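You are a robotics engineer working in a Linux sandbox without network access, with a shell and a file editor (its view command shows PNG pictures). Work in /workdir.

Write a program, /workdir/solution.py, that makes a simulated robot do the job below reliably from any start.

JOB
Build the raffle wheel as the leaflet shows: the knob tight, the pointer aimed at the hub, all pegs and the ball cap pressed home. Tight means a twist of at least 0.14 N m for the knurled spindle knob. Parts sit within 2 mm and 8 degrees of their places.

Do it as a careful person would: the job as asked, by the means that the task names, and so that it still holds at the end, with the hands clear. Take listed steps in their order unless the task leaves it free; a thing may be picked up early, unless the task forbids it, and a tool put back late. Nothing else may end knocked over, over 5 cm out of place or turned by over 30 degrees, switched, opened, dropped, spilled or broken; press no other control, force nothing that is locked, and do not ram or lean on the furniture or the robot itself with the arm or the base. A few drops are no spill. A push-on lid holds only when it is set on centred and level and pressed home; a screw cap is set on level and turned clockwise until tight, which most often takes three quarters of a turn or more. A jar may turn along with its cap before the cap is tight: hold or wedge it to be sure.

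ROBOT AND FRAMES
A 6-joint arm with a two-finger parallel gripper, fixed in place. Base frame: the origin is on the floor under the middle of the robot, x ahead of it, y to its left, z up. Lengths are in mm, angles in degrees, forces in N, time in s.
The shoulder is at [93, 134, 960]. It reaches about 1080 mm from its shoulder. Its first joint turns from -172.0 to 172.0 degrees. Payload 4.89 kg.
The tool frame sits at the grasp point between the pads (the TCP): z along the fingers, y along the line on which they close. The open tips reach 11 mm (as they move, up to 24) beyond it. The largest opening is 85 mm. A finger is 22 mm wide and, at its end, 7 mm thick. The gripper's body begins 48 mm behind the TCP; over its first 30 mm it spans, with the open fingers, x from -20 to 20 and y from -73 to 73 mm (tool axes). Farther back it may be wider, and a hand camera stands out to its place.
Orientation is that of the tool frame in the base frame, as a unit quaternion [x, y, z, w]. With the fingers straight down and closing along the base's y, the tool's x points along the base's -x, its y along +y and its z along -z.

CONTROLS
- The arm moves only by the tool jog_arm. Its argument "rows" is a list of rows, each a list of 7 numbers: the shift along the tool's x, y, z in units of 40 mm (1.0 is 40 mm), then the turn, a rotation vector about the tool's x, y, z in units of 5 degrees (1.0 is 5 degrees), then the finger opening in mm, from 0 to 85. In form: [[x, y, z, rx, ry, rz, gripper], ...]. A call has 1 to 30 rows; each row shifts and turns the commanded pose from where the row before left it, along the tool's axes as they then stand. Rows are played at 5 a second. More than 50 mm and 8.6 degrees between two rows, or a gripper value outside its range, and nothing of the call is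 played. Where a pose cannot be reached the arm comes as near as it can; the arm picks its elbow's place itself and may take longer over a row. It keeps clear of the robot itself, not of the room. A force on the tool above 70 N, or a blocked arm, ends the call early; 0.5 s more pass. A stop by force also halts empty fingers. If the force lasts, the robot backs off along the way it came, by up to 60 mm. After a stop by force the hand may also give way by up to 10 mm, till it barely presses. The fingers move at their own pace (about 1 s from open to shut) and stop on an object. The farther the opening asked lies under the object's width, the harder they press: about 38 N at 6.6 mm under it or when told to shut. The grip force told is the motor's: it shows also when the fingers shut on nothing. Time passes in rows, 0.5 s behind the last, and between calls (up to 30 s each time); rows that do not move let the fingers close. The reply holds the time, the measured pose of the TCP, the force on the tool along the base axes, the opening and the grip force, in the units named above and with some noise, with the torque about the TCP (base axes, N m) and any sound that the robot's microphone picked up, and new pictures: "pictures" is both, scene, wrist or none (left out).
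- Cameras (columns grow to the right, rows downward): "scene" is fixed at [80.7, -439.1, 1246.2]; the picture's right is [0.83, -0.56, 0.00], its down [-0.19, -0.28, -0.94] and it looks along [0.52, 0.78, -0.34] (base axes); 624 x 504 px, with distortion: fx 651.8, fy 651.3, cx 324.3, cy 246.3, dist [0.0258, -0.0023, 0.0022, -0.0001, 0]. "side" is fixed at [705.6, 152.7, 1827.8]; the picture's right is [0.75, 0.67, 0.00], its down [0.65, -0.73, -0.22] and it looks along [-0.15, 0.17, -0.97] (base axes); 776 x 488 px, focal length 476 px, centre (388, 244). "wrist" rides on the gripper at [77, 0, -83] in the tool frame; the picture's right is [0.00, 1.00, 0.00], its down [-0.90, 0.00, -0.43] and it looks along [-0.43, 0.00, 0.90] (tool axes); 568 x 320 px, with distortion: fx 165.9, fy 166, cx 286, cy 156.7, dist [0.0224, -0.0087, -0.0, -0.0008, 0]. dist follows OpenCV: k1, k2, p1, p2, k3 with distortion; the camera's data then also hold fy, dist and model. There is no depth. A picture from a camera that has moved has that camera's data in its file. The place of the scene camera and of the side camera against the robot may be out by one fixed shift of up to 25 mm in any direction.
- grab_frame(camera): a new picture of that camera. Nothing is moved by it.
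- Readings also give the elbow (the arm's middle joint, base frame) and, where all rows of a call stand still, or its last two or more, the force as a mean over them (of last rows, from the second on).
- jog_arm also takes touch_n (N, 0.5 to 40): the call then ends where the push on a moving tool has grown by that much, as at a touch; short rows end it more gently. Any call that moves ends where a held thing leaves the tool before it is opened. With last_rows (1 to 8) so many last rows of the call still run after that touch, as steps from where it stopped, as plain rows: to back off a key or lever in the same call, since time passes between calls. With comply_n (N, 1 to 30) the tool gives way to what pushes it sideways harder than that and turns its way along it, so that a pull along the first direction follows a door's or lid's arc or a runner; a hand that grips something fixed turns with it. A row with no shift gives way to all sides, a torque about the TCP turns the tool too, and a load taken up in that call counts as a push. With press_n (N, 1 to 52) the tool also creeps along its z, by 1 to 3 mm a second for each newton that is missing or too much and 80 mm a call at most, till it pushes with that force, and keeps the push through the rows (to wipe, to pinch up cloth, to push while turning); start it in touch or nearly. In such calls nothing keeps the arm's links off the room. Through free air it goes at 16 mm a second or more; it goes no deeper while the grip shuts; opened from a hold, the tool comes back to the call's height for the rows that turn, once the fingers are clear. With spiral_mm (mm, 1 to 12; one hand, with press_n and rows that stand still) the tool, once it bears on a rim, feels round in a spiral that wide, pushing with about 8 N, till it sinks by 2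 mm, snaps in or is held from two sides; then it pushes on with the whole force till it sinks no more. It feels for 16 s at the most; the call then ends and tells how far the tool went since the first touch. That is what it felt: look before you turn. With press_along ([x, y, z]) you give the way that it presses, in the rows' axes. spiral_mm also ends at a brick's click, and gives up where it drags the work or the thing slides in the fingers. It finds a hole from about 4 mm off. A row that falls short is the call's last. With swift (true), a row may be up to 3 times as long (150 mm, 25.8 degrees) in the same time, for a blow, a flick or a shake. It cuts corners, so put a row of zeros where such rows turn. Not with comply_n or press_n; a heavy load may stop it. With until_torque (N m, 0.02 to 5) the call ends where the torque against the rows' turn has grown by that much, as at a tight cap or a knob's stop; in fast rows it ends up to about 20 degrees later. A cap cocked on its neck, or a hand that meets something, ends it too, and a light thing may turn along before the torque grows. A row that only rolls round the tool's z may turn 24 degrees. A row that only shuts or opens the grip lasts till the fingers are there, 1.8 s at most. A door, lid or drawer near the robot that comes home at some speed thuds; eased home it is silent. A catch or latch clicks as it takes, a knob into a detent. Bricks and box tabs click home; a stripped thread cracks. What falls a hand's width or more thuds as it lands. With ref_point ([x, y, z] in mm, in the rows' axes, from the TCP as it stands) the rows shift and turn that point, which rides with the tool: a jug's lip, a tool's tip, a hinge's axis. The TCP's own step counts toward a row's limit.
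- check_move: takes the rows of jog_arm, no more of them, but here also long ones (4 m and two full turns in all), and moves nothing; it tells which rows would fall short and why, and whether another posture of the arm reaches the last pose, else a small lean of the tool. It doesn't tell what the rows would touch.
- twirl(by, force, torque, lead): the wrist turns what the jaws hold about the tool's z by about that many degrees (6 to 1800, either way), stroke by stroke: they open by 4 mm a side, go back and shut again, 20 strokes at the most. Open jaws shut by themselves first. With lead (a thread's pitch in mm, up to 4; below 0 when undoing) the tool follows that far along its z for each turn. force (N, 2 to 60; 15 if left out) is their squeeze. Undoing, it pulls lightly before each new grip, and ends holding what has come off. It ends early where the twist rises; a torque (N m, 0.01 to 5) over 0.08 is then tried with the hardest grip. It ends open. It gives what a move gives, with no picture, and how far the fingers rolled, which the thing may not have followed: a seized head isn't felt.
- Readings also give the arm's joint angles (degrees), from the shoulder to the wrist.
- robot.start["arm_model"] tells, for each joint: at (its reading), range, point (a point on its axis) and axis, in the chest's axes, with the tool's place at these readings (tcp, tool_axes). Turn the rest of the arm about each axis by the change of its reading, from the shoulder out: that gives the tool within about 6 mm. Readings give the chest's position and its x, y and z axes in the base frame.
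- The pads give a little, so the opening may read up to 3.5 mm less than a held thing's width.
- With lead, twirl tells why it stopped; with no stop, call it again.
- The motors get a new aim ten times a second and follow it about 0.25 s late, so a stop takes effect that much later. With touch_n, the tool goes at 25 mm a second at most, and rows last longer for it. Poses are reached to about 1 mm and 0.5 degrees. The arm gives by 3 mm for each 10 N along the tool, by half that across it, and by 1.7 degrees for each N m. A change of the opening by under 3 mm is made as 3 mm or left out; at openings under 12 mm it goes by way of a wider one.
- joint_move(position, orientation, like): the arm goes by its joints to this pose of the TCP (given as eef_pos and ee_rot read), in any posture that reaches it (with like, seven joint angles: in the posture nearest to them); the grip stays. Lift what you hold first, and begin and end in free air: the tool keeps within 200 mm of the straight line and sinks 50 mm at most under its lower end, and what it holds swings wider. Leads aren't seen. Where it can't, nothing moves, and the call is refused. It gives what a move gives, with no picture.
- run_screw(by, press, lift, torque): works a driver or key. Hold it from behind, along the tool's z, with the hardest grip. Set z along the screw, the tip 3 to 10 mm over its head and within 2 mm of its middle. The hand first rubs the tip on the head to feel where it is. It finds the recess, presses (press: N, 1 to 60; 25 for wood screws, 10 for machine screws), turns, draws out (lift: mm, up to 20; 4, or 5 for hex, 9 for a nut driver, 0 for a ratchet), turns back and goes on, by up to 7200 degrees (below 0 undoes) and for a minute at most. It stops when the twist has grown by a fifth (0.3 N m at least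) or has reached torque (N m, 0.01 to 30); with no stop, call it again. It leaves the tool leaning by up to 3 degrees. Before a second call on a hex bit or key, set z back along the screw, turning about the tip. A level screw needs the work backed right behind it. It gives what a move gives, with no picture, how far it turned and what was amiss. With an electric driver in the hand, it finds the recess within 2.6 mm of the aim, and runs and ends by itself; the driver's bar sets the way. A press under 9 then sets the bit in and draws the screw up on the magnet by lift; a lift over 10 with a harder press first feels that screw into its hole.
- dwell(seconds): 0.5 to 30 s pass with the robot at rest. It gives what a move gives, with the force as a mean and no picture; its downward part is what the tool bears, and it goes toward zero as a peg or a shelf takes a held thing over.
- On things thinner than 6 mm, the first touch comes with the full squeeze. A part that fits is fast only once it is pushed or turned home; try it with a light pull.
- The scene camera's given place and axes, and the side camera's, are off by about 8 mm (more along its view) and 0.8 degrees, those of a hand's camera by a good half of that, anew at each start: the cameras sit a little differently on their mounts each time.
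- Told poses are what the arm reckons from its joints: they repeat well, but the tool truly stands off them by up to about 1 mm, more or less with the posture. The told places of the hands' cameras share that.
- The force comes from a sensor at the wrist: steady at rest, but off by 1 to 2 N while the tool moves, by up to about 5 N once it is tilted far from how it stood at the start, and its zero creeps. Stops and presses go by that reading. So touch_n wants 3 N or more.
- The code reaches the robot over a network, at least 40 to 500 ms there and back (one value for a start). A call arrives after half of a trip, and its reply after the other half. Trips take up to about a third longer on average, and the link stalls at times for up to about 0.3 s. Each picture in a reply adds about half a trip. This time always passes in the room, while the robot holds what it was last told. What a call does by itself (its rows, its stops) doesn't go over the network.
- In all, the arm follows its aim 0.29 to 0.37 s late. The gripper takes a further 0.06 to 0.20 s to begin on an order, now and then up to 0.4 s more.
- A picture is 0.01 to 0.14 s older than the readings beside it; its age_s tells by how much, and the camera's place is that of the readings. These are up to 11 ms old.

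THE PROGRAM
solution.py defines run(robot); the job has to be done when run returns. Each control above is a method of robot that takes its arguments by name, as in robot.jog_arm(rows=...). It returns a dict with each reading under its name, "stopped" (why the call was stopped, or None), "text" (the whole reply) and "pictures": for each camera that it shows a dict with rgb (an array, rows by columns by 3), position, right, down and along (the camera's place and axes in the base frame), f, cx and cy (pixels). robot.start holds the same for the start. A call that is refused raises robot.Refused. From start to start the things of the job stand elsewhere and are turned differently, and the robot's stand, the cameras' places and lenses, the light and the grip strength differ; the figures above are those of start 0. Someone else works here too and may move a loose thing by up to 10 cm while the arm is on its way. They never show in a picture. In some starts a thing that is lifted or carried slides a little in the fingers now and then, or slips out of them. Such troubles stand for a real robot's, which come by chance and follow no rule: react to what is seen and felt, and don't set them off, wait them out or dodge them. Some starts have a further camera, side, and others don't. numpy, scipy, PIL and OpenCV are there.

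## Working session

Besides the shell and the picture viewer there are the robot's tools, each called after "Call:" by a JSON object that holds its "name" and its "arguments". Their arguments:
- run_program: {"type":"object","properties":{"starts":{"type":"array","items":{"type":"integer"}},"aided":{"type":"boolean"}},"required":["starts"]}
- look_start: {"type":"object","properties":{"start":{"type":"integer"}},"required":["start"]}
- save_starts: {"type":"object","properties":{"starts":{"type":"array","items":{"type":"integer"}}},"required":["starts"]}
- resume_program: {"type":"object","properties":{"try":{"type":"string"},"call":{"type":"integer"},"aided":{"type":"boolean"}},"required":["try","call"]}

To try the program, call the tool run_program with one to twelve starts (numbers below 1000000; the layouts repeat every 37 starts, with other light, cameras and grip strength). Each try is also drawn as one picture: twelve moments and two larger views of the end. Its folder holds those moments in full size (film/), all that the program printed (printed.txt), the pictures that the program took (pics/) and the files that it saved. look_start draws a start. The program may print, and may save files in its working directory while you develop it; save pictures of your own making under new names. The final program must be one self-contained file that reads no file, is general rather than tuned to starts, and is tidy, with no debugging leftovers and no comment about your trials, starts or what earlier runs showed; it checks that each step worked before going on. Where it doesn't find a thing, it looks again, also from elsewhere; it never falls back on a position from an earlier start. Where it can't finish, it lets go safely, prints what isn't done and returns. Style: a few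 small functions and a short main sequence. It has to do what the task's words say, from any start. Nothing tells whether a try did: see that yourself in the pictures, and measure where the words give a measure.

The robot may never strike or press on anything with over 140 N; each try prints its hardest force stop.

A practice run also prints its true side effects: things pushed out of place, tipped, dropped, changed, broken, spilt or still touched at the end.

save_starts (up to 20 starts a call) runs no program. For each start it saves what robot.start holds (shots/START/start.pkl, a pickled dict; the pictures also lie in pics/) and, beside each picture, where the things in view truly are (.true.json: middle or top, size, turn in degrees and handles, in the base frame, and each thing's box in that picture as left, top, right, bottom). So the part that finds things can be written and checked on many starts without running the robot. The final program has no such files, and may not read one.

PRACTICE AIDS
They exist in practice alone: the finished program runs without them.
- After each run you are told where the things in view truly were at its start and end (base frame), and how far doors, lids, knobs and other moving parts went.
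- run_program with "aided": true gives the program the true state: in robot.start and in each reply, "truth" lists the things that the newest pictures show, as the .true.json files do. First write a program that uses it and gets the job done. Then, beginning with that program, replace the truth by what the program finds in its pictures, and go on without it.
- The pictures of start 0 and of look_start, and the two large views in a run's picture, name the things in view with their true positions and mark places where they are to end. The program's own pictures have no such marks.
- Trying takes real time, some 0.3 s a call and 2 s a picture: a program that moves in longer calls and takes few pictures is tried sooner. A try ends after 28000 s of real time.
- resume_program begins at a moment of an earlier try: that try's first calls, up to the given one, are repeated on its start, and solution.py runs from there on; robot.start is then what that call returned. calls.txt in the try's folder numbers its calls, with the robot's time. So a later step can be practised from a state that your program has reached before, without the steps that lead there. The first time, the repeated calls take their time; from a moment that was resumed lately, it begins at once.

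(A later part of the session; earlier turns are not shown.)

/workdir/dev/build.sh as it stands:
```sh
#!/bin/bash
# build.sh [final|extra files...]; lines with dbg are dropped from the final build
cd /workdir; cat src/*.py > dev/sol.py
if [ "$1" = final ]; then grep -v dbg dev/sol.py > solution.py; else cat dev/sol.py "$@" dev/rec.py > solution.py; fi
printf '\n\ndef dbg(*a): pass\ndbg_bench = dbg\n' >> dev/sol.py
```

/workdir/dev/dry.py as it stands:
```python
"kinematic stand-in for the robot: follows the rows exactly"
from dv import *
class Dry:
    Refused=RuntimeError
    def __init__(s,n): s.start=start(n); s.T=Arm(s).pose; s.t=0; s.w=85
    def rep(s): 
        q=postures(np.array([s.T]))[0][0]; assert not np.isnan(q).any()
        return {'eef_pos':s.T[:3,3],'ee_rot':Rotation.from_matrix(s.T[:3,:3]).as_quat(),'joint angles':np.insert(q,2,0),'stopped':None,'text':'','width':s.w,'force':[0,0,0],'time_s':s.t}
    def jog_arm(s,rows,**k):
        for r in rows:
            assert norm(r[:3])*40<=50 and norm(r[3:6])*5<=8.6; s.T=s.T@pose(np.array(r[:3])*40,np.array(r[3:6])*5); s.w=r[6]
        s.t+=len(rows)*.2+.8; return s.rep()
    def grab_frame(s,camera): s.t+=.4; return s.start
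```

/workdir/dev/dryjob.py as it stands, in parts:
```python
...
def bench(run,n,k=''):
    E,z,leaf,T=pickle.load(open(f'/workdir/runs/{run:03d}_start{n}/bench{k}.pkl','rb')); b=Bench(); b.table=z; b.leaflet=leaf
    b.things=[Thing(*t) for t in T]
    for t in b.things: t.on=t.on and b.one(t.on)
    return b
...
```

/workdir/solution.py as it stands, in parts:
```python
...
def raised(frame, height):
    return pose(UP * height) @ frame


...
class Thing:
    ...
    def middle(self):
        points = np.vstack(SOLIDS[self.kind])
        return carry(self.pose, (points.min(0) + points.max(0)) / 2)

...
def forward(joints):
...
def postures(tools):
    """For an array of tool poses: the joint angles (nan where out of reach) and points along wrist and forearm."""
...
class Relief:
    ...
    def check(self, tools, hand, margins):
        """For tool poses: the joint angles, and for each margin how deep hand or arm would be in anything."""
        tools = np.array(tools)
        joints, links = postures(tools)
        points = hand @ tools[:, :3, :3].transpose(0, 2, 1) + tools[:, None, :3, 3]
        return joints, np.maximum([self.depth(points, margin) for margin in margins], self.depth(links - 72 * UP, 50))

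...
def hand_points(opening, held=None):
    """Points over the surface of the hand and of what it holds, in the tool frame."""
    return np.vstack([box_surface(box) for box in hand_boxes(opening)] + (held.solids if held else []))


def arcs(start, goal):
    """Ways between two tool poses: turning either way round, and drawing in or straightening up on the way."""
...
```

```bash
cd /workdir; cp dev/final_037.py solution.py; cat src/f_bench.py; cat src/h_plan.py
```

```text
# ---------------------------------------------------------------- keeping clear

CELL, MAP_REACH = 2, 1300
MAST = block(150, 170, 0, 2000, -300)  # the robot's own body, behind the arm


class Bench:
    """What is known of the table and of the things on it."""

    def __init__(self):
        self.table = 750.0  # a table's usual height, until it is measured
        self.leaflet = [block(MAP_REACH, MAP_REACH, 0, self.table + LEAFLET_TOP)]  # anywhere, until it is found
        self.things = []
        self.vacated = []  # places on the table where parts lay
        self.tried = []  # places at which a push or a doubtful grip has been tried

    def all(self, kind):
        return [thing for thing in self.things if thing.kind == kind]

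    def one(self, kind):
        return self.all(kind)[0]

    def loose(self, kind):
        return [part for part in self.all(kind) if not part.built_in]

    def tries_at(self, place):
        return sum(norm(place - earlier) < 12 for earlier in self.tried)

    def missing(self, kind):
        return max(ORDER.count(kind) - len(self.all(kind)), 0)

    def steps_left(self):
        built = [thing.kind for thing in self.things if thing.built_in]
        return [kind for number, kind in enumerate(ORDER) if ORDER[:number].count(kind) >= built.count(kind)]

    def move(self, thing, motion):
        thing.pose = motion @ thing.pose
        for rider in self.things:
            if rider.on is thing:
                self.move(rider, motion)

    def relief(self, without=None, wary=False):
        """A wary relief allows for things having been shifted since they were seen."""
        solids = [solid for thing in self.things if thing is not without for solid in thing.solids]
        solids += [carry(base.pose, block(180, 105, 0, 82, 75)) for base in self.all("base") if wary]
        return Relief(self.table + 40 * wary, [MAST] + self.leaflet + solids)

    def ground(self, beyond):
        """A relief in which the table ends that far beyond the places where things have been seen."""
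        solids = [solid for thing in self.things for solid in thing.solids]
        places = np.vstack(solids + self.vacated + sorted(self.leaflet[0][:4], key=norm)[:2])
        top = np.vstack([beyond * circle(1, 0) + (x, y, self.table) for x, y, _ in places])
        return Relief(0, [top, MAST] + self.leaflet + solids)


class Relief:
    """Height maps of the table top, in which everything is widened by a margin."""

    def __init__(self, table, solids):
        heights = np.full((2 * MAP_REACH // CELL,) * 2, table, np.float32)
        for solid in sorted(solids, key=lambda solid: solid[:, 2].max()):
            cv2.fillConvexPoly(heights, cv2.convexHull(self.cells(solid)), max(solid[:, 2].max(), table))
        self.maps = {margin: cv2.dilate(heights, cv2.getStructuringElement(cv2.MORPH_ELLIPSE, (margin + 1,) * 2))
                     for margin in (0, 2, 4, 6, 12)}
        self.maps[50] = cv2.dilate(heights, np.ones((51, 51)))

    @staticmethod
    def cells(points):
        return ((points[..., :2] + MAP_REACH) / CELL + 0.5).clip(0, 2 * MAP_REACH // CELL - 1).astype(np.int32)

    def height(self, points, margin):
        cells = self.cells(points)
        return self.maps[margin][cells[..., 1], cells[..., 0]]

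    def depth(self, points, margin):
        """How deep the lowest of the points lies in anything."""
        return (self.height(points, margin) - points[..., 2]).max(-1)

    def check(self, tools, hand, margins):
        """For tool poses: the joint angles, and for each margin how deep hand or arm would be in anything."""
        tools = np.array(tools)
        joints, links = postures(tools)
        points = hand @ tools[:, :3, :3].transpose(0, 2, 1) + tools[:, None, :3, 3]
        return joints, np.maximum([self.depth(points, margin) for margin in margins], self.depth(links - 72 * UP, 50))

    def cost(self, tools, opening, headroom=0, held=None):
        """How cramped each tool pose is; infinite where it collides or, with that much headroom, is out of reach."""
        joints, depths = self.check(tools, hand_points(opening, held), (0, 2, 6, 12))
        above = postures(raised(np.array(tools), headroom))[0]
        stretched, folded = 30 - np.minimum(joints, above)[:, 2], np.maximum(joints, above)[:, 2] - 140
        twisted = np.abs(joints[:, 5]) - 160
        cost = [100, 60, 15] @ (depths[1:] > 0) + 2 * np.maximum(stretched, folded).clip(0) + 12 * twisted.clip(0)
        return np.where((depths[0] < 0) & (folded < 14), cost, np.inf), joints


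@cache
def box_surface(box):
    grid = np.array(list(product(*(np.linspace(low, high, int((high - low) / 12) + 2) for low, high in box))))
    return grid[(grid[:, :, None] == np.array(box)).any((1, 2))]


def hand_points(opening, held=None):
    """Points over the surface of the hand and of what it holds, in the tool frame."""
    return np.vstack([box_surface(box) for box in hand_boxes(opening)] + (held.solids if held else []))


def arcs(start, goal):
    """Ways between two tool poses: turning either way round, and drawing in or straightening up on the way."""
    yaws = [heading(tool[:3, 1]) - 90 for tool in (start, goal)]
    leans = [turn_between(hand_pose(UP, yaw, 0), tool) for yaw, tool in zip(yaws, (start, goal))]
    inward = unit((SHOULDER - (start + goal)[:3, 3] / 2) * (1, 1, 0))
    short = wrap(yaws[1] - yaws[0])
    for draw, straighten, turn in product((0, 100, -100, 220, -220), (0, 1), (short, short - np.copysign(360, short))):
        swing = np.hypot(turn, norm(leans[1] - leans[0]) + straighten * 3 * max(map(norm, leans)))
        rows = int(max(np.hypot(norm((goal - start)[:3, 3]), 3.2 * draw) / 41, swing / 8.2)) + 1
        yield [hand_pose(((1 - t) * start + t * goal)[:3, 3] + inward * draw * np.sin(np.pi * t), yaws[0] + t * turn, 0)
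               @ pose(turn=((1 - t) * leans[0] + t * leans[1]) * (1 - straighten * np.sin(np.pi * t)))
               for t in np.linspace(0, 1, 2 * rows + 1)]


def best_route(arm, bench, goal):
    """The shortest path over everything to a pose or above it; empty if there is none."""
    relief, best, least = bench.relief(wary=apart(arm.pose, goal) > 60), [], np.inf
    hand = hand_points(max(arm.opening, arm.reply["width"]), arm.held)
    for path in map(np.array, sorted(arcs(arm.pose, goal), key=len)):
        if len(path) > least:
            break
        needed = path[:, 2, 3] + relief.check(path, hand, (12,))[1][0] + 12
        ramps = needed - 8 * np.maximum(np.abs(np.subtract.outer(*[range(len(path))] * 2)) - 3, 0)
        path[:, 2, 3] = np.maximum(path[:, 2, 3], ramps.max(1))
        joints = postures(path)[0][1:]
        joints = joints[np.isfinite(joints[:9, 0]).argmax():]  # the arm may begin just outside its usual range
        cost = len(path) + max(needed.max() - bench.table - 160, 0) / 4
        if cost < least and np.abs(np.diff(joints, axis=0, prepend=[arm.joints])).max() < 45:
            best, least = [path[0]] * (2 if path[0, 2, 3] > arm.pose[2, 3] + 4 else 0) + list(path[2::2]), cost
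    return best


def travel(arm, bench, goal, settle=0, guarded=False):
    """Goes to a pose and comes down on it, at least by settle; if guarded, a touch ends the descent."""
    over = best_route(arm, bench, raised(goal, settle))
    if not over:  # by way of an easy posture, high up
        swing, *_, roll = np.nanmean([arm.joints, postures(goal[None])[0][0]], 0)
        arm.follow(best_route(arm, bench, forward((swing, 20, 80, 100, 90, roll))))
        over = best_route(arm, bench, raised(goal, settle))
    if not over:
        dbg("NOWAY", goal.round(4).tolist(), settle, arm.opening, arm.joints)
        raise NoWay("there is no free way for the arm")
    fall = over[-1][2, 3] - goal[2, 3]
    down = [raised(goal, height) for height in (fall, fall / 2, min(fall / 4, 3), 0) if fall > 2]
    if not (arm.follow(over) and arm.follow(down[1:], 5, touch_n=10) if guarded else arm.follow(over + down)):
        raise Setback(arm.reply["stopped"]) if arm.reply["stopped"] else NoWay("the arm fell short")


def viewpoints(arm, bench, point, distance):
    """Tool poses that show a point just past the fingers, the steepest and nearest views first."""
    eye = CAMERA + distance * unit(np.array([-0.26, 0, 1]))
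    choices = list(product(range(0, 360, 15), (10, -5, -17, -30, -42, -55)))
    tools = [hand_pose(point, yaw, lean) @ pose(-eye) for yaw, lean in choices]
    cost, joints = bench.relief(wary=True).cost(raised(np.array(tools), -10), arm.opening, 50)
    cost += [abs(lean + 17) for _, lean in choices] + 0.2 * np.nan_to_num(np.abs(joints - arm.joints).max(1))
    return [tools[i] for i in np.argsort(cost) if cost[i] < np.inf]


def look_at(arm, bench, point):
    """A picture of a point, from farther off or less steeply where the arm cannot do better."""
    for inward, distance in ((0, 230), (0, 300), (100, 230), (200, 300)):
        for tool in viewpoints(arm, bench, point + inward * unit((SHOULDER - point) * (1, 1, 0)), distance)[:1]:
            with suppress(NoWay):
                travel(arm, bench, tool)
                return arm.look()
    return arm.look()


# ---------------------------------------------------------------- choosing a grip

SLACKS = (12, 8, 5)  # by how much the open fingers are wider than the part, as far as there is room
LEANS = (-55, -45, -30, -15, 0, 15, 30, 45, 55)
CHANCE = np.random.default_rng(0)  # so that a second attempt differs from the first


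@dataclass
class Hold:
    penalty: float
    along: float  # the point on the part's axis
    room: float  # how far below that point the fingers reach
    width: float
    yaws: np.ndarray
    leans: tuple = LEANS
    inset: float = None  # of that point from the pads' edge, if not as far as from their tip


@dataclass
class Plan:
    cost: float = np.inf
    grip: np.ndarray = None  # the tool's pose in the part's frame
    width: float = 0.0
    goal: np.ndarray = None  # where the part is taken


def cheapest(plans):
    return min(plans, key=lambda plan: plan.cost, default=Plan())


def symmetry(kind):
    """The turns about its axis that leave a part as good as it was."""
    return [level(yaw=yaw) for yaw in range(0, 360, SYMMETRY.get(kind, 15))]


def holds(part):
    """Ways to hold a part. Where there is no room beside a lying one, it is pinched end to end."""
    along, room, width, _ = GRIPS[part.kind]
    yaws, radius = heading(part.pose[:, 2]) + np.array([0, 180]), width / 2 - 1.2
    if abs(part.pose[2, 2]) > 0.998:
        yaws = heading(part.pose[:, 0]) + np.arange(0, 360, {"pointer": 180, "pillar": 90}.get(part.kind, 15))
    if not part.lying:
        return [Hold(0, along, room, width, yaws)]
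    room, length = min(room, radius), SOLIDS[part.kind][-1][:, 2].max()
    across = [Hold(100 * (1 - share), share * along, room, width, yaws) for share in (1, 0.75, 0.45)]
    endwise = Hold(80, length / 2, room, length, yaws + 90)
    askew = replace(endwise, penalty=130, yaws=np.r_[yaws + 80, yaws + 100])
    by_the_edge = [replace(hold, penalty=hold.penalty + 30, leans=(-15, -4, 4, 15), inset=4.5)
                   for hold in (across[0], endwise)]
    by_the_tips = Hold(200, along, radius, width, yaws, (-45, 45), np.sqrt(2) * radius - 3.5)
    return [*across, endwise, *by_the_edge, askew, by_the_tips]


def grasps(part, hold, lean):
    """Tool poses that hold a part in the lowest corner of the pads; they share the slant of a leaning part."""
    sin, cos = abs(np.sin(np.radians(lean))), np.cos(np.radians(lean))
    inset = hold.inset or min(PAD, hold.room / (2 * sin + 1e-9))
    in_pad = np.array([np.sign(lean) * (PAD - inset), 0, fingertip(hold.width) - (hold.room - inset * sin) / cos])
    slant = np.degrees(np.arcsin(np.cross(UP, part.pose[:3, 2]))) * part.upright
    frame = pose(carry(part.pose, UP * hold.along), slant)
    return np.array([frame @ hand_pose(np.zeros(3), yaw, lean) @ pose(-in_pad) for yaw in hold.yaws])


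def awkwardness(relief, kind, width, tools):
    """Besides being cramped, a tool pose is awkward when it leans otherwise than suits the kind of part."""
    cost, joints = relief.cost(tools, width + min(SLACKS), 70)
    cost += 70 * np.abs(tools[:, 2, 0] + np.sin(np.radians(GRIPS[kind][3]))) + CHANCE.uniform(0, 6, len(tools))
    cost -= 120 * (kind in PINS) * tools[:, 2, 0].clip(max=0)  # a lowered camera sees the pins badly
    return cost, np.nan_to_num(joints)


def out_of_sight(relief, part, tools):
    """Whether something hides a part from the camera on the way down to each of the tool poses."""
    sights = tools[:, :3] @ np.r_[CAMERA, 1] + UP * 50 - part.middle
    return relief.depth(part.middle + sights[:, None] * np.linspace(0.05, 0.6, 25)[:, None], 0) > 0


def best_grip(arm, relief, part, goals, upright=False):
    """The easiest way to take a part to any of the goals."""
    best = Plan()
    for hold, lean in ((hold, lean) for hold in holds(part) for lean in ([0] if upright else hold.leans)):
        if hold.penalty > best.cost:
            continue
        tools = grasps(part, hold, lean)
        costs, joints = awkwardness(relief, part.kind, hold.width, tools)
        costs += hold.penalty + 120 * out_of_sight(relief, part, tools) + 0.1 * np.abs(joints - arm.joints).max(1)
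        for pick in np.argsort(costs)[:2]:
            grip = inv(part.pose) @ tools[pick]
            ends = goals @ grip
            usable = (ends[:, 2, 2] < -0.45) & (np.abs(ends[:, 2, 1]) < 0.1)
            if costs[pick] < best.cost and usable.any():
                totals, end_joints = awkwardness(relief, part.kind, hold.width, ends[usable])
                totals = 1.5 * totals + costs[pick] + 0.1 * np.abs(end_joints - joints[pick]).max(1)
                best = cheapest([best, Plan(totals.min(), grip, hold.width, goals[usable][totals.argmin()])])
    return best


def widest_opening(relief, tool, width):
    """The opening that leaves as much room outside the fingers as between them and the part."""
    free = [slack for slack in SLACKS[:-1] if relief.depth(carry(tool, hand_points(width + slack)), slack // 2) < 0]
    return width + max(free, default=SLACKS[-1])


def homes(bench, kind):
    """What a kind is fitted to, and the poses on that in which it is home."""
    if kind != "peg":
        return bench.one("base"), pose(SEATS[kind]) @ symmetry(kind)
    wheel = bench.one("wheel")
    seats = [pose(hole - SHANK * UP) for hole in WHEEL_HOLES]
    pegs = [peg for peg in bench.all(kind) if peg.on is wheel]
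    empty = [seat for seat in seats if all(apart(peg.pose, wheel.pose @ seat) > 20 for peg in pegs)]
    return wheel, np.vstack([seat @ symmetry(kind) for seat in empty])


def best_delivery(arm, relief, part, goals):
    """The easiest way straight home; only a peg is taken there from lying, and the knob is held for turning."""
    if part.kind != "peg" and not part.upright:
        return Plan()
    return best_grip(arm, relief, part, goals, part.kind == "knob")


def best_stopover(arm, bench, part, goals):
    """The easiest way to lay a part, where something lay before, so that it can be taken on from there.

    A toppled part is stood up; where that cannot be done at once, it is first laid on its side with room round it.
    """
    relief, best = bench.relief(without=part), Plan()
    tilts = (90,) if part.kind == "peg" else (0,) if part.upright else (0, 90)
    for tilt, place, yaw in product(tilts, [part.middle, *bench.vacated], range(0, 360, 45)):
        rest, stood = (at_rest(part.kind, np.r_[place[:2], bench.table], yaw, angle) for angle in (tilt, 0))
        if relief.depth(np.vstack(rest.solids), 12) < 1:
            onward = best_delivery(arm, relief, rest, goals).cost
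            if tilt and part.kind != "peg":
                onward = 1000 + best_grip(arm, relief, rest, stood.pose @ symmetry(part.kind)).cost
            if onward < best.cost:
                plan = best_grip(arm, relief, part, rest.pose @ symmetry(part.kind))
                best = cheapest([best, replace(plan, cost=plan.cost + onward)])
    return best


def strokes(part):
    """Strokes of the shut fingertips against a part, each with where it takes the part and with a penalty."""
    points, axis = np.vstack(part.solids), part.pose[:3, 2] * part.lying
    runs = [(course, 45) for course in range(0, 360, 15)] + [(course, 100) for course in (-5, 0, 5, 175, 180, 185)]
    for (course, run), aside, turn, lean in product(runs, (0, -5, 5, -9, 9), range(0, 360, 90), (0, -30)):
        way, across = level(yaw=heading(axis) + course)[:3, :2].T
        behind = part.middle + aside * across - way * (((part.middle - points) @ way).max() + PAD + 5)
        tool = hand_pose(behind, heading(way) + turn, lean) @ pose((PAD / 2 * bool(lean), 0, -fingertip(0)))
        tool = raised(tool, part.foot + 2.5 - carry(tool, hand_points(0))[:, 2].min())
        end = part.middle + (run - 7) * unit(way - 0.8 * axis * (axis @ way))  # it rolls more easily than it slides
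        yield [pose(way * done) @ tool for done in np.linspace(0, run, run // 11)], end, run + 3 * abs(aside) - 6 * lean


def best_nudge(bench, part):
    """The stroke that pushes a part to where it has most room, away from the table's edge and unlike earlier ones."""
    def cost(stroke, end, penalty):
        crowding = (relief.height(end + surroundings, 6) > part.foot + 3).mean()
        penalty += 250 * bench.tries_at(stroke[0][:3, 3]) + CHANCE.uniform(0, 20)
        return relief.cost(stroke, 0, 50)[0].max() + 800 * crowding + penalty

    relief, ground = bench.relief(without=part), bench.ground(0)
    surroundings = np.vstack([circle(1, 0) * radius for radius in (0, 15, 30, 60)])
    choices = [(cost(stroke, end, penalty), stroke) for stroke, end, penalty in strokes(part) if ground.height(end, 0)]
    return min([(np.inf, None)] + choices, key=lambda choice: choice[0])[1]
```

```bash
cd /workdir; cat runs/038_start356/printed.txt | head -40; grep -n -B14 -A3 NOWAY runs/038_start356/dbg.txt | cut -c1-260 | head -80; cat dev/dryjob.py
```

```text
Setback: there is no free way for the arm
Setback: there is no free way for the arm
Setback: there is no free way for the arm
The raffle wheel is built.
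cpu 152
78-[170 333]   refresh knob 0.82 [ 0.22  0.48 -0.  ] [-0.  0.  0.]
79-[172 335]   refresh knob 0.8 [-0.35 -0.08 -0.15] [-0. -0.  0.]
80-[175 341]   grip 29.9 [0.0, 0.4, 0.4] [ 0.83  0.2  -0.16]
81-[177 343]   in hand 0.76 0.81 0.18 [-0.34 -0.    0.51] 1.17
82-[179 349]   in hand 0.73 0.81 0.24 [-0.42 -0.    0.62] 1.5
83-[179 349]   pin 0.94 [-0.21 -0.42  0.  ] base 0.79 [ 1.61 -0.59 -0.  ]
84-[182 352]   in hand 0.74 0.75 0.05 [-0.1  -0.    0.17] 0.29
85-[185 357]    aimed [-0.   -0.1  13.49]
86-[186 359]    slide 5 8.0 [0.2, 0.0, 0.0]
87-[186 359]    try -0.05 0.09 True [-0.16  0.21  8.  ] [0.2, 0.0, 0.0]
88-[187 405]    twirl None [ 0.2  0.  -1.8]
89-[189 460]    twirl None [ 0.3   0.1  -5.09]
90-[191 525]    twirl the twist at the wrist rose to the torque asked for [ 0.1   0.   -7.49]
91-[193 528] peg [745.33 378.6  756.79] True cost 183.21
92:[194 531] NOWAY [[0.8603, -0.1149, -0.4967, 762.2106], [-0.0995, -0.9934, 0.0575, 376.649], [-0.5, 0.0, -0.866, 848.7108], [0.0, 0.0, 0.0, 1.0]] 6 24 [ 27.5  20.2  79.6  99.7  90.  -79.8]
93-[194 531] SETBACK there is no free way for the arm
94-[212 556] base [0.67]
95-[218 571] base [0.55]
--
132-[281 698]   refresh wheel 0.76 [0.12 0.38 0.32] [-0.24  0.13  0.33]
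133-[284 703]    aimed [-0.69 -0.54 10.51]
134-[285 704]    press 8 8.61 0.1 
135-[286 706]    press 8 5.81 0.5 
136-[287 707]    press 8 3.71 1.1 
137-[288 708]    press 8 3.02 5.3 
138-[289 710]    press 8 2.62 7.1 
139-[290 711]    press 8 1.22 6.3 
140-[291 712]    press 8 0.12 7.5 
141-[292 713]    press 8 -0.58 9.8 
142-[293 714]    press 22 -1.68 2.8 
143-[294 716]    press 22 -5.47 -0.8 snap
144-[294 716]    try -0.51 -0.87 True [ 0.45  0.26 -5.26] [-1.3, -0.3, 2.9]
145-[296 720] peg [745.17 378.84 756.79] True cost 183.53
146:[297 725] NOWAY [[0.8598, -0.1193, -0.4964, 762.0438], [-0.1033, -0.9929, 0.0596, 376.8082], [-0.5, 0.0, -0.866, 848.7108], [0.0, 0.0, 0.0, 1.0]] 6 24 [ 12.6  20.3  79.7  99.9  90.1 -62.4]
147-[297 725] SETBACK there is no free way for the arm
148-[315 748] base [0.63]
149-[321 762] base [0.53]
150-[321 762] ends [1.309082598399695, 0.2100655055248255]
151-[321 762] wheel [0.73]
152-[321 762] rack [0.63]
153-[337 787] standing wheel [0.06 0.11 0.14 0.14 0.15 0.16 0.17 0.17 0.17 0.2  0.21 0.67]
154-[337 787] standing wheel [0.12 0.14 0.16 0.16 0.17 0.17 0.19 0.2  0.2  0.21 0.23 0.51]
155-[337 787] standing wheel [0.11 0.14 0.14 0.15 0.15 0.16 0.16 0.17 0.17 0.18 0.18 0.39]
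156-[337 787] standing rack [-0.27 -0.19  0.59  0.66  0.67  0.67  0.68  0.68  0.7   0.7   0.72  0.73]
157-[337 787] pointer 1 [0.78 0.35 0.3 ]
158-[337 787] pillar 1 [0.45 0.3 ]
159-[343 809]  examine pillar 0.45 [838.16 530.52 765.79] [(0.77, 1.0), (0.64, 0.0)]
160-[343 809] cap 1 [0.75]
161-[343 809] peg 1 [0.82 0.32 0.31]
162-[349 830]  examine peg 0.82 [745.47 378.22 756.79] [(0.83, -0.0)]
163-[349 830] peg [745.3  379.13 756.79] True cost 196.29
164:[350 836] NOWAY [[0.8596, -0.1215, -0.4963, 762.1694], [-0.1053, -0.9926, 0.0608, 377.0662], [-0.5, -0.0, -0.866, 848.7108], [0.0, 0.0, 0.0, 1.0]] 6 24 [ 10.8  20.1  80.  100.1  90.3  -5.3]
165-[350 836] SETBACK there is no free way for the arm
166-[368 858] base [0.67]
167-[374 872] base [0.57]
"plans the whole job on recorded benches, with vision and contact stubbed"
import sys,time; sys.path.insert(0,'/workdir/dev')
from dry import *
def stub():
    def look(arm):
        p=dict(arm.robot.start['pictures']['wrist']); M=arm.pose@inv(Arm(arm.robot).pose)
        for k in ('right','down','along'): p[k]=M[:3,:3]@p[k]
        p['position']=carry(M,p['position']); arm.robot.t+=.4; return View(p,arm)
    Arm.look=look; sol.refresh=lambda *a:None; sol.holding=lambda arm:arm.held is not None; sol.tighten=sol.confirm=lambda *a:None
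    sol.fit=lambda views,thing,*a,**k:thing
    sol.press_home=lambda *a:None; sol.sinks_in=sol.slides_on=lambda arm,tool,kind:arm.follow([tool],2.5); sol.find_pin=lambda *a:None
    pu=sol.pick_up
    def pick(arm,bench,part,grip):
        t=part.pose@grip.grip; log.append(f"{part.kind[:3]}{'L' if part.lying else ''}{-np.degrees(np.arcsin(t[2,0])):.0f}"); pu(arm,bench,part,grip)
    sol.pick_up=pick
    sol.dbg=lambda *a: log.append(f"{'S' if a[0]==' stopover' else ''}({a[-1]:.0f})") if a[0]==' stopover' or a[0] in GRIPS else None
log=[]
def job(n,b):
    r=Dry(n%37); arm=Arm(r); log.clear(); t0=time.time()
    try:
        for _ in range(40):
            if b.steps_left(): advance(arm,b,b.steps_left()[0])
    except Setback as e: log.append(f'SETBACK {e}')
    print(n,f't={r.t:.0f} cpu={time.time()-t0:.0f}',' '.join(log).replace(') ',')'),flush=True)
def bench(run,n,k=''):
    E,z,leaf,T=pickle.load(open(f'/workdir/runs/{run:03d}_start{n}/bench{k}.pkl','rb')); b=Bench(); b.table=z; b.leaflet=leaf
    b.things=[Thing(*t) for t in T]
    for t in b.things: t.on=t.on and b.one(t.on)
    return b
if __name__=='__main__':
    stub()
    if len(sys.argv)==1:
        for n,b in pickle.load(open('/tmp/b.pkl','rb')).items(): job(n,b)
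    for a in sys.argv[1:]:
        for d in sorted(glob.glob(f'/workdir/runs/{a}/bench.pkl')):
            run,n=d.split('/')[-2].split('_start'); job(int(n),bench(int(run),int(n)))
```

```bash
cd /workdir; cat src/c_arm.py; cat dev/dry.py; sed -n 1,140p src/i_handle.py; ls runs/038_start356
```

```text
# ---------------------------------------------------------------- the arm

SHOULDER = np.array([60.0, 0.0, 960.0])  # on the first joint's axis
UPPER_ARM, FOREARM, SIDESTEP, WRIST, HAND = 425.0, 392.0, 134.0, 100.0, 242.1
JOINT_RANGE = np.array([[-106, -10, 10, -60, 20, -174], [102, 108, 160, 268, 160, 174]])
PAD = 11  # half a finger's width
CAMERA = np.array([77, 0, -83])  # in the tool frame


def forward(joints):
    q1, q2, q3, q4, q5, q6 = np.radians(joints)
    out, side = np.array([np.cos(q1), np.sin(q1), 0]), np.array([-np.sin(q1), np.cos(q1), 0])
    upper, fore, link = (np.sin(a) * out + np.cos(a) * UP for a in (q2, q2 + q3, q2 + q3 - q4 + np.pi / 2))
    z = np.sin(q5) * np.cross(side, link) + np.cos(q5) * side
    x = np.sin(q6) * np.cross(link, z) - np.cos(q6) * link
    place = SHOULDER + UPPER_ARM * upper + FOREARM * fore + SIDESTEP * side + WRIST * link + HAND * z
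    return np.vstack([np.column_stack([x, np.cross(z, x), z, place]), (0, 0, 0, 1)])


def postures(tools):
    """For an array of tool poses: the joint angles (nan where out of reach) and points along wrist and forearm."""
    x, z = tools[:, :3, 0], tools[:, :3, 2]
    wrist = tools[:, :3, 3] - HAND * z - SHOULDER
    with np.errstate(invalid="ignore"):
        q1 = np.arctan2(wrist[:, 1], wrist[:, 0]) - np.arcsin(SIDESTEP / norm(wrist[:, :2], axis=1))
        out = np.column_stack([np.cos(q1), np.sin(q1), 0 * q1])
        side = np.cross(UP, out)
        pitch = np.arctan2(-(z * out).sum(1), -z[:, 2])
        link = np.cos(pitch)[:, None] * out - np.sin(pitch)[:, None] * UP
        end = wrist - WRIST * link - SIDESTEP * side
        q3 = np.arccos(((end ** 2).sum(1) - UPPER_ARM ** 2 - FOREARM ** 2) / (2 * UPPER_ARM * FOREARM))
    q2 = np.arctan2((end * out).sum(1), end[:, 2]) - np.arctan2(FOREARM * np.sin(q3), UPPER_ARM + FOREARM * np.cos(q3))
    q6 = np.arctan2((x * np.cross(link, z)).sum(1), -(x * link).sum(1))
    joints = np.degrees(np.column_stack([q1, q2, q3, q2 + q3 - pitch, np.arccos((z * side).sum(1)), q6]))
    within = ((joints > JOINT_RANGE[0]) & (joints < JOINT_RANGE[1])).all(1) & ((wrist * out).sum(1) > 120)
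    joints[~within] = np.nan
    elbow = UPPER_ARM * (np.sin(q2)[:, None] * out + np.cos(q2)[:, None] * UP)
    links = [wrist + 60 * z, wrist - 20 * z, wrist - WRIST * link, end + 60 * side, end, 0.7 * end + 0.3 * elbow]
    return joints, np.nan_to_num(np.stack(links, 1)) + SHOULDER


def fingertip(opening):
    """How far the fingers reach beyond the grasp point."""
    return np.interp(opening, (14, 30, 45, 60, 85), (24.5, 24.0, 22.2, 18.8, 11.3))


def hand_boxes(opening):
    """Fingers, body and camera as (x, y, z) ranges in the tool frame."""
    gap, tip = opening / 2, fingertip(opening)
    finger = [((-PAD, PAD), (gap, gap + 7.5), (tip - 38, tip)),
              ((-7.5, 7.5), (gap + 2, gap + 12), (tip - 10, tip - 5)),
              ((-7.5, 7.5), (gap + 2, gap + 15), (tip - 19, tip - 10)),
              ((-14, 14), (gap + 2, gap + 15), (tip - 45, tip - 19)),
              ((-20, 20), (gap + 2, gap + 30), (tip - 62, tip - 42)),
              ((-20, 20), (4 + gap / 2, 62 + gap / 4), (-78, tip - 62))]
    mirrored = [(x, (-y[1], -y[0]), z) for x, y, z in finger]
    body = [((-40, 40), (-42, 42), (-150, -72)),
            ((-60, -35), (-30, 30), (-120, -70)),
            ((40, 101), (-19, 19), (-113, -75))]
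    return finger + mirrored + body


def trued(joints, errors):
    """The small motion that takes a told pose to the real one, given the zero errors of four joints."""
    return forward(joints + np.r_[0, errors[6:], 0]) @ inv(forward(joints))


class Arm:
    def __init__(self, robot):
        self.robot, self.reply = robot, robot.start
        self.mount = inv(self.told) @ View(robot.start["pictures"]["wrist"]).pose  # the camera in the tool frame
        self.errors = np.zeros(10)  # of the camera's mount (shift, turn) and of four joints' zeros
        self.opening, self.heard = 85.0, ""
        self.held = None  # a Thing, with its pose in the tool frame
        self.held_width, self.taken_from = 0.0, None
        self.offsets = {}  # for each kind and lean: how far off their aim the parts went home

    @property
    def joints(self):
        return np.delete(self.reply["joint angles"], 2)

    @property
    def told(self):
        return pose(self.reply["eef_pos"], Rotation.from_quat(self.reply["ee_rot"]).as_rotvec(degrees=True))

    @property
    def pose(self):
        return trued(self.joints, self.errors) @ self.told

    def play(self, steps, **options):
        """Plays steps (shift and turn in the tool's axes); tells whether they all ran."""
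        rows = [[*(np.asarray(step) / (40, 40, 40, 5, 5, 5)).tolist(), float(self.opening)] for step in steps]
        for first in range(0, len(rows), 30):
            self.reply = self.robot.jog_arm(rows=rows[first:first + 30], **options)
            self.heard += str(self.reply.get("heard", ""))
            if self.reply["stopped"] or "out of reach" in self.reply["text"]:
                return False
        return True

    def follow(self, path, stride=45.0, **options):
        steps, here = [], self.pose
        for goal in path:
            count = int(max(norm(goal[:3, 3] - here[:3, 3]) / stride, norm(turn_between(here, goal)) / 8.4)) + 1
            shift, turn = (goal[:3, 3] - here[:3, 3]) / count, turn_between(here, goal) / count
            for _ in range(count):
                steps.append(np.r_[shift @ here[:3, :3], turn])
                here = here @ pose(steps[-1][:3], turn)
        return self.play(steps, **options)

    def shift(self, *legs, **options):
        return self.follow([pose(total) @ self.pose for total in np.cumsum(legs, axis=0)], **options)

    def glide(self, *goals, **options):
        """Shifts the load's foot or the fingertips through poses; the wrist would stick on a slight turn."""
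        tip = self.held.pose[:3, 3] if self.held else UP * fingertip(self.opening)
        return self.follow([pose(carry(goal, tip) - carry(self.pose, tip)) @ self.pose for goal in goals], **options)

    def fingers(self, opening):
        self.opening = opening
        self.play([np.zeros(6)])

    def look(self):
        picture = self.robot.grab_frame(camera="wrist")["pictures"]["wrist"]
        return View(picture, self)


"kinematic stand-in for the robot: follows the rows exactly"
from dv import *
class Dry:
    Refused=RuntimeError
    def __init__(s,n): s.start=start(n); s.T=Arm(s).pose; s.t=0; s.w=85
    def rep(s): 
        q=postures(np.array([s.T]))[0][0]; assert not np.isnan(q).any()
        return {'eef_pos':s.T[:3,3],'ee_rot':Rotation.from_matrix(s.T[:3,:3]).as_quat(),'joint angles':np.insert(q,2,0),'stopped':None,'text':'','width':s.w,'force':[0,0,0],'time_s':s.t}
    def jog_arm(s,rows,**k):
        for r in rows:
            assert norm(r[:3])*40<=50 and norm(r[3:6])*5<=8.6; s.T=s.T@pose(np.array(r[:3])*40,np.array(r[3:6])*5); s.w=r[6]
        s.t+=len(rows)*.2+.8; return s.rep()
    def grab_frame(s,camera): s.t+=.4; return s.start
# ---------------------------------------------------------------- picking up and laying down

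def refresh(bench, views, thing, freedom=RESTING):
    """Measures a thing anew where it was last seen."""
    found = measure(bench, views, thing, freedom)
    dbg("  refresh", thing.kind, found.score, found.middle - thing.middle, turn_between(thing.pose, found.pose))
    if min(found.score, fit(views[-1:], found, ()).score + 0.1) < 0.4:
        raise Setback(f"the {thing.kind} is not where it was")
    bench.move(thing, found.pose @ inv(thing.pose))


def lower(arm, tool, force, stride):
    """Goes straight down to a pose, ending early at a touch; returns how far above the pose the tool is."""
    arm.glide(raised(tool, arm.pose[2, 3] - tool[2, 3] - 1.5), tool, stride=stride, touch_n=force)
    return arm.pose[2, 3] - tool[2, 3]


def reach_for(arm, bench, part, plan):
    """Brings the open fingers round a part, measuring its place on the way; beside a flat one they touch down."""
    arm.opening, views = widest_opening(bench.relief(without=part), part.pose @ plan.grip, plan.width), []
    turn = 20 if part.lying or part.kind in SYMMETRY else FIXED
    for height, play in ((70, FIXED), (25, 0.5)):
        travel(arm, bench, raised(part.pose @ plan.grip, height), settle=0 if views else 6)
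        views.append(arm.look())
        refresh(bench, views, part, (20, 20, play, FIXED, FIXED, turn))
    tool, tips = part.pose @ plan.grip, square(PAD, arm.opening / 2 + 7.5, fingertip(arm.opening))
    gap = carry(tool, tips)[:, 2].min() - part.foot
    depth = gap + 4 if gap < 4 else 0
    if lower(arm, raised(tool, 5), 6, 5) > 2 or lower(arm, raised(tool, -depth), 4, 1.3) > depth + 2:
        raise Setback(f"the fingers met something on their way to the {part.kind}")
    if depth and arm.reply["stopped"]:
        dbg("  touched", carry(arm.pose, tips)[:, 2].min() - part.foot, part.foot - bench.table)
        part.pose = raised(part.pose, np.clip(carry(arm.pose, tips)[:, 2].min() - part.foot, -1.5, 1.5))
        refresh(bench, views, part, (20, 20, FIXED, FIXED, FIXED, turn))
        if part.foot > bench.table + 10:  # closing fingers must not bear on another part
            arm.shift(UP * (fingertip(plan.width) - fingertip(arm.opening) + 1.3))


def holding(arm):
    return arm.held is not None and abs(arm.reply["width"] - arm.held_width) < 4


def check_hold(arm):
    if not holding(arm):
        raise Setback(f"the {arm.held.kind} is not in the fingers")


def take_hold(arm, bench, part, plan):
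    if plan.cost == np.inf:
        raise Setback(f"there was no room to grip the {part.kind}")
    reach_for(arm, bench, part, plan)
    arm.fingers(0)
    arm.held = Thing(part.kind, pose(turn=turn_between(arm.pose, part.pose @ plan.grip) * (0, 1, 0)) @ inv(plan.grip))
    arm.held.pose[::2, 3] = (inv(arm.pose) @ part.pose)[::2, 3]  # across the pads the fingers centre and square it
    arm.taken_from, arm.held_width = part.pose, plan.width
    dbg("  grip", arm.reply["width"], arm.reply["force"], (arm.pose - part.pose @ plan.grip)[:3, 3])
    check_hold(arm)


def pick_up(arm, bench, part, plan):
    take_hold(arm, bench, part, plan)
    bench.things.remove(part)
    if part.foot < bench.table + 3:
        bench.vacated.append(part.middle)
    if not arm.shift(UP * 16, stride=5, touch_n=18):
        let_go(arm, bench, part)
        raise Setback(f"the {part.kind} did not come along")


def let_go(arm, bench, placed=None):
    """Opens and rises; placed is the part as it now rests."""
    arm.fingers(max(widest_opening(bench.relief(), arm.pose, arm.held_width), arm.opening))
    arm.held = None
    bench.things += [placed] if placed else []
    arm.shift(UP * 8, UP * 30, stride=12)


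def put_down(arm, bench, rest):
    tool = rest @ inv(arm.held.pose)
    travel(arm, bench, raised(tool, 14), settle=6)
    lower(arm, raised(tool, -1), 5, 2)
    check_hold(arm)
    bench.vacated = [place for place in bench.vacated if norm(place - rest[:3, 3]) > 50]
    let_go(arm, bench, Thing(arm.held.kind, rest))


def nudge(arm, bench, part):
    stroke = best_nudge(bench, part)
    dbg(" nudge", stroke and (stroke[0][:3, 3], stroke[-1][:3, 3], stroke[0][:3, 0]))
    if stroke:
        arm.opening = 0
        bench.tried.append(stroke[0][:3, 3])
        travel(arm, bench, raised(stroke[0], 25), settle=6)
        if lower(arm, stroke[0], 5, 3) < 2:
            arm.glide(stroke[-1], stride=2, touch_n=6)
        arm.shift(UP * 40, stride=10)


# ---------------------------------------------------------------- building in

def look_past_load(arm):
    """Notes whether the part has slid in the fingers, and returns the picture with the part masked."""
    check_hold(arm)
    view = arm.look()
    from_hand = copy(view)
    from_hand.pose = inv(arm.pose) @ view.pose
    swivel, least = (FIXED, 2.2) if arm.held.kind in SAG else (3, 1.2)  # degrees, and pixels that count as a slide
    play = (1.5, FIXED, 1.5, FIXED, swivel, FIXED)
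    score = fit([from_hand], arm.held, ()).score
    drops = (0, 6, 12) if score < 0.35 and arm.held.kind != "peg" else (0,)  # little shows of a held peg
    starts = [replace(arm.held, pose=pose(-drop * arm.pose[2, :3] * (1, 0, 1)) @ arm.held.pose) for drop in drops]
    found = surest(fit([from_hand], start, reaches, play) for start in starts for reaches in (NEAR, FAR))
    before, after = (from_hand.project(np.vstack(thing.solids)) for thing in (arm.held, found))
    dbg("  in hand", score, found.score, norm(after - before, axis=1).mean(), found.middle - arm.held.middle, turn_between(np.eye(4), found.pose @ inv(arm.held.pose))[1])
    if found.score > max(score + 0.1, 0.4) and norm(after - before, axis=1).mean() > least:
        dbg("  SLID")
        arm.held = found
    for solid in arm.held.solids:
        view.hide(carry(arm.pose, solid))
    return view


def vantage(arm, bench, tool, point):
    """A tool pose shifted sideways to where the camera looks most steeply on a point, past hand and load."""
    view = look_past_load(arm)
    shifts = level_grid((0, 0, 0), 200, 20).reshape(-1, 3)
    marks = carry(arm.pose @ inv(tool), point + circle(12, 0) - shifts[:, None])
    hidden = 1 - sample(view.clear, view.project(marks)).mean(1)
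    aslant = norm((tool @ inv(arm.pose) @ view.pose)[:2, 3] + shifts[:, :2] - point[:2], axis=1)
    tools = [pose(shift) @ tool for shift in shifts]
    cost = bench.relief(wary=True).cost(tools, arm.reply["width"], 20, arm.held)[0]
    return tools[np.argmin(cost + 3000 * hidden + aslant + 0.3 * norm(shifts, axis=1))]


def fit_pin(view, base, kind):
    shifts = level_grid((0, 0, 0), 1.5, 1.5).reshape(-1, 3)
    return surest(fit([view], Thing(kind, pose(shift) @ base.pose), NEAR, SLIDING) for shift in shifts)


def find_pin(bench, view, kind):
bench.pkl
bench1.pkl
bench2.pkl
bench3.pkl
calls.txt
dbg.txt
film
film.png
pics
printed.txt
rec.pkl
solution.py
state.pkl
```

```bash
cd /workdir; cat src/j_main.py; grep -n "def advance" -A60 src/i_handle.py; grep -n "def postures" -A32 src/a_geo.py src/b_kit.py src/c_arm.py | head -50
```

```text
# ---------------------------------------------------------------- the job

ATTEMPTS = 8  # at each step
PATIENCE = 8000  # seconds for the whole job


def free_hand(arm, bench):
    """Lays down what the hand holds, and rises."""
    try:
        if holding(arm):
            return put_down(arm, bench, arm.taken_from)
    except (Setback, arm.robot.Refused) as setback:
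        print(f"Could not lay the part down: {setback}")
    let_go(arm, bench)


def run(robot):
    arm, bench = Arm(robot), Bench()
    setbacks, surveyed = [], False
    while (steps := bench.steps_left()) and setbacks.count(steps) < ATTEMPTS and arm.reply["time_s"] < PATIENCE:
        try:
            if not arm.errors.all():
                get_bearings(arm, bench, len(setbacks))
            if not surveyed:
                survey(arm, bench, len(setbacks))
                surveyed = True
            else:
                advance(arm, bench, steps[0])
        except (Setback, robot.Refused) as setback:
            print(f"Setback: {setback}")
            dbg("SETBACK", setback)
            setbacks, surveyed = setbacks + [steps], False
            free_hand(arm, bench)
    arm.shift(UP * 60)
    print(f"Not done: {', '.join(bench.steps_left())}" if bench.steps_left() else "The raffle wheel is built.")
344:def advance(arm, bench, kind):
345-    """Builds in one part of a kind, or lays it where it can be gripped for that. Stray pegs come first."""
346-    if kind == "pointer":
347-        make_room_for_pointer(arm, bench)
348-    holder, seats = homes(bench, kind)
349-    loose = bench.loose(kind)
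350-    for part in sorted(loose, key=lambda part: (part.on is not None, part.foot < bench.table + 10, -part.score)):
351-        if kind in ("knob", "cap") and part.upright and apart(part.pose, holder.pose @ seats[0]) < 4:
352-            return fasten_in_place(arm, bench, part)
353-        plan = best_delivery(arm, bench.relief(without=part), part, holder.pose @ seats)
354-        dbg(kind, part.middle, part.lying, "cost", plan.cost)
355-        if plan.cost < np.inf:
356-            pick_up(arm, bench, part, plan)
357-            return build_in(arm, bench, holder, inv(holder.pose) @ plan.goal)
358-        plan = best_stopover(arm, bench, part, holder.pose @ seats)
359-        dbg(" stopover", plan.cost)
360-        if plan.cost < np.inf:
361-            pick_up(arm, bench, part, plan)
362-            return put_down(arm, bench, plan.goal)
363-    if not loose:
364-        raise Setback(f"no {kind} was found")
365-    nudge(arm, bench, CHANCE.choice(loose))
366-    raise Setback(f"there was no room to grip the {kind}")
367-
368-
src/c_arm.py:20:def postures(tools):
src/c_arm.py-21-    """For an array of tool poses: the joint angles (nan where out of reach) and points along wrist and forearm."""
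src/c_arm.py-22-    x, z = tools[:, :3, 0], tools[:, :3, 2]
src/c_arm.py-23-    wrist = tools[:, :3, 3] - HAND * z - SHOULDER
src/c_arm.py-24-    with np.errstate(invalid="ignore"):
src/c_arm.py-25-        q1 = np.arctan2(wrist[:, 1], wrist[:, 0]) - np.arcsin(SIDESTEP / norm(wrist[:, :2], axis=1))
src/c_arm.py-26-        out = np.column_stack([np.cos(q1), np.sin(q1), 0 * q1])
src/c_arm.py-27-        side = np.cross(UP, out)
src/c_arm.py-28-        pitch = np.arctan2(-(z * out).sum(1), -z[:, 2])
src/c_arm.py-29-        link = np.cos(pitch)[:, None] * out - np.sin(pitch)[:, None] * UP
src/c_arm.py-30-        end = wrist - WRIST * link - SIDESTEP * side
src/c_arm.py-31-        q3 = np.arccos(((end ** 2).sum(1) - UPPER_ARM ** 2 - FOREARM ** 2) / (2 * UPPER_ARM * FOREARM))
src/c_arm.py-32-    q2 = np.arctan2((end * out).sum(1), end[:, 2]) - np.arctan2(FOREARM * np.sin(q3), UPPER_ARM + FOREARM * np.cos(q3))
src/c_arm.py-33-    q6 = np.arctan2((x * np.cross(link, z)).sum(1), -(x * link).sum(1))
src/c_arm.py-34-    joints = np.degrees(np.column_stack([q1, q2, q3, q2 + q3 - pitch, np.arccos((z * side).sum(1)), q6]))
src/c_arm.py-35-    within = ((joints > JOINT_RANGE[0]) & (joints < JOINT_RANGE[1])).all(1) & ((wrist * out).sum(1) > 120)
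src/c_arm.py-36-    joints[~within] = np.nan
src/c_arm.py-37-    elbow = UPPER_ARM * (np.sin(q2)[:, None] * out + np.cos(q2)[:, None] * UP)
src/c_arm.py-38-    links = [wrist + 60 * z, wrist - 20 * z, wrist - WRIST * link, end + 60 * side, end, 0.7 * end + 0.3 * elbow]
src/c_arm.py-39-    return joints, np.nan_to_num(np.stack(links, 1)) + SHOULDER
src/c_arm.py-40-
src/c_arm.py-41-
src/c_arm.py-42-def fingertip(opening):
src/c_arm.py-43-    """How far the fingers reach beyond the grasp point."""
src/c_arm.py-44-    return np.interp(opening, (14, 30, 45, 60, 85), (24.5, 24.0, 22.2, 18.8, 11.3))
src/c_arm.py-45-
src/c_arm.py-46-
src/c_arm.py-47-def hand_boxes(opening):
src/c_arm.py-48-    """Fingers, body and camera as (x, y, z) ranges in the tool frame."""
src/c_arm.py-49-    gap, tip = opening / 2, fingertip(opening)
src/c_arm.py-50-    finger = [((-PAD, PAD), (gap, gap + 7.5), (tip - 38, tip)),
src/c_arm.py-51-              ((-7.5, 7.5), (gap + 2, gap + 12), (tip - 10, tip - 5)),
src/c_arm.py-52-              ((-7.5, 7.5), (gap + 2, gap + 15), (tip - 19, tip - 10)),
```

```bash
cd /workdir; cp solution.py /tmp/keep.py; dev/build.sh; cp /tmp/keep.py solution.py; cat > /tmp/nw.py <<'E'
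import sys; sys.path.insert(0,'/workdir/dev')
from dryjob import *
b=bench(38,356,1)
print([ (t.kind,t.middle.round()) for t in b.things if t.kind in('base','rack','wheel')], b.table)
goal=np.array([[0.8603, -0.1149, -0.4967, 762.2106], [-0.0995, -0.9934, 0.0575, 376.649], [-0.5, 0.0, -0.866, 848.7108], [0.0, 0.0, 0.0, 1.0]])
for h in (-70,0,6,20,40,60,80,120):
    print(h,postures(raised(goal,h)[None])[0].round(1))
class A: pass
arm=A(); arm.joints=np.array([27.5,20.2,79.6,99.7,90,-79.8]); arm.pose=forward(arm.joints); arm.opening=24; arm.reply={'width':24}; arm.held=None
g=raised(goal,6)
relief=b.relief(wary=True); hand=hand_points(24)
for path in map(np.array, sorted(arcs(arm.pose, g), key=len)):
    needed = path[:, 2, 3] + relief.check(path, hand, (12,))[1][0] + 12
    ramps = needed - 8 * np.maximum(np.abs(np.subtract.outer(*[range(len(path))] * 2)) - 3, 0)
    path[:, 2, 3] = np.maximum(path[:, 2, 3], ramps.max(1))
    j=postures(path)[0]
    print(len(path), np.isnan(j[:,0]).nonzero()[0], path[-1,2,3].round(), needed.max().round(), np.nanmax(np.abs(np.diff(j,axis=0))).round())
E
python /tmp/nw.py
```

```text
[('base', array([401., 440., 791.])), ('rack', array([690., 506., 758.])), ('wheel', array([376., 441., 797.]))] 750.7931675899582
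-70 [[  15.2   74.9   20.3   67.    79.3 -160.9]]
0 [[  15.2   74.9   10.1   56.7   79.3 -160.9]]
6 [[nan nan nan nan nan nan]]
20 [[nan nan nan nan nan nan]]
40 [[nan nan nan nan nan nan]]
60 [[nan nan nan nan nan nan]]
80 [[nan nan nan nan nan nan]]
120 [[nan nan nan nan nan nan]]
19 [18] 855.0 871.0 10.0
23 [22] 855.0 871.0 12.0
23 [22] 855.0 870.0 4.0
35 [34] 855.0 869.0 10.0
35 [34] 855.0 870.0 12.0
35 [34] 855.0 869.0 7.0
39 [38] 855.0 871.0 12.0
39 [38] 855.0 871.0 14.0
39 [12 13 14 15 16 17 18 19 20 21 22 23 24 25 26 27 28 29 30 31 32 33 34 35 36 37 38] 855.0 898.0 9.0
39 [13 14 15 16 17 18 19 20 21 22 23 24 25 26 27 28 29 30 31 32 33 34 35 36 37 38] 855.0 898.0 11.0
75 [66 67 68 69 70 71 72 73 74] 855.0 871.0 4.0
75 [66 67 68 69 74] 855.0 871.0 4.0
75 [54 55 56 57 58 59 60 61 62 63 64 65 66 67 68 69 70 71 72 73 74] 855.0 870.0 5.0
75 [66 67 68 69 74] 855.0 871.0 7.0
75 [32 33 34 35 36 37 38 39 40 41 42 43 44 45 46 47 48 49 50 51 52 53 54 55 56 57 58 59 60 61 62 63 64 65 66 67 68 69 70 71 72 73 74] 855.0 878.0 5.0
79 [70 71 72 73 78] 855.0 869.0 4.0
79 [70 71 72 73 78] 855.0 870.0 6.0
79 [70 71 72 73 75 76 77 78] 855.0 869.0 4.0
79 [70 71 72 73 78] 855.0 871.0 8.0
79 [27 28 29 30 31 32 33 34 35 36 37 38 39 40 41 42 43 44 45 46 47 48 49 50 51 52 53 54 55 56 57 58 59 60 61 62 63 64 65 66 67 68 69 70 71 72 73 74 75 76 77 78] 855.0 897.0 7.0
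```

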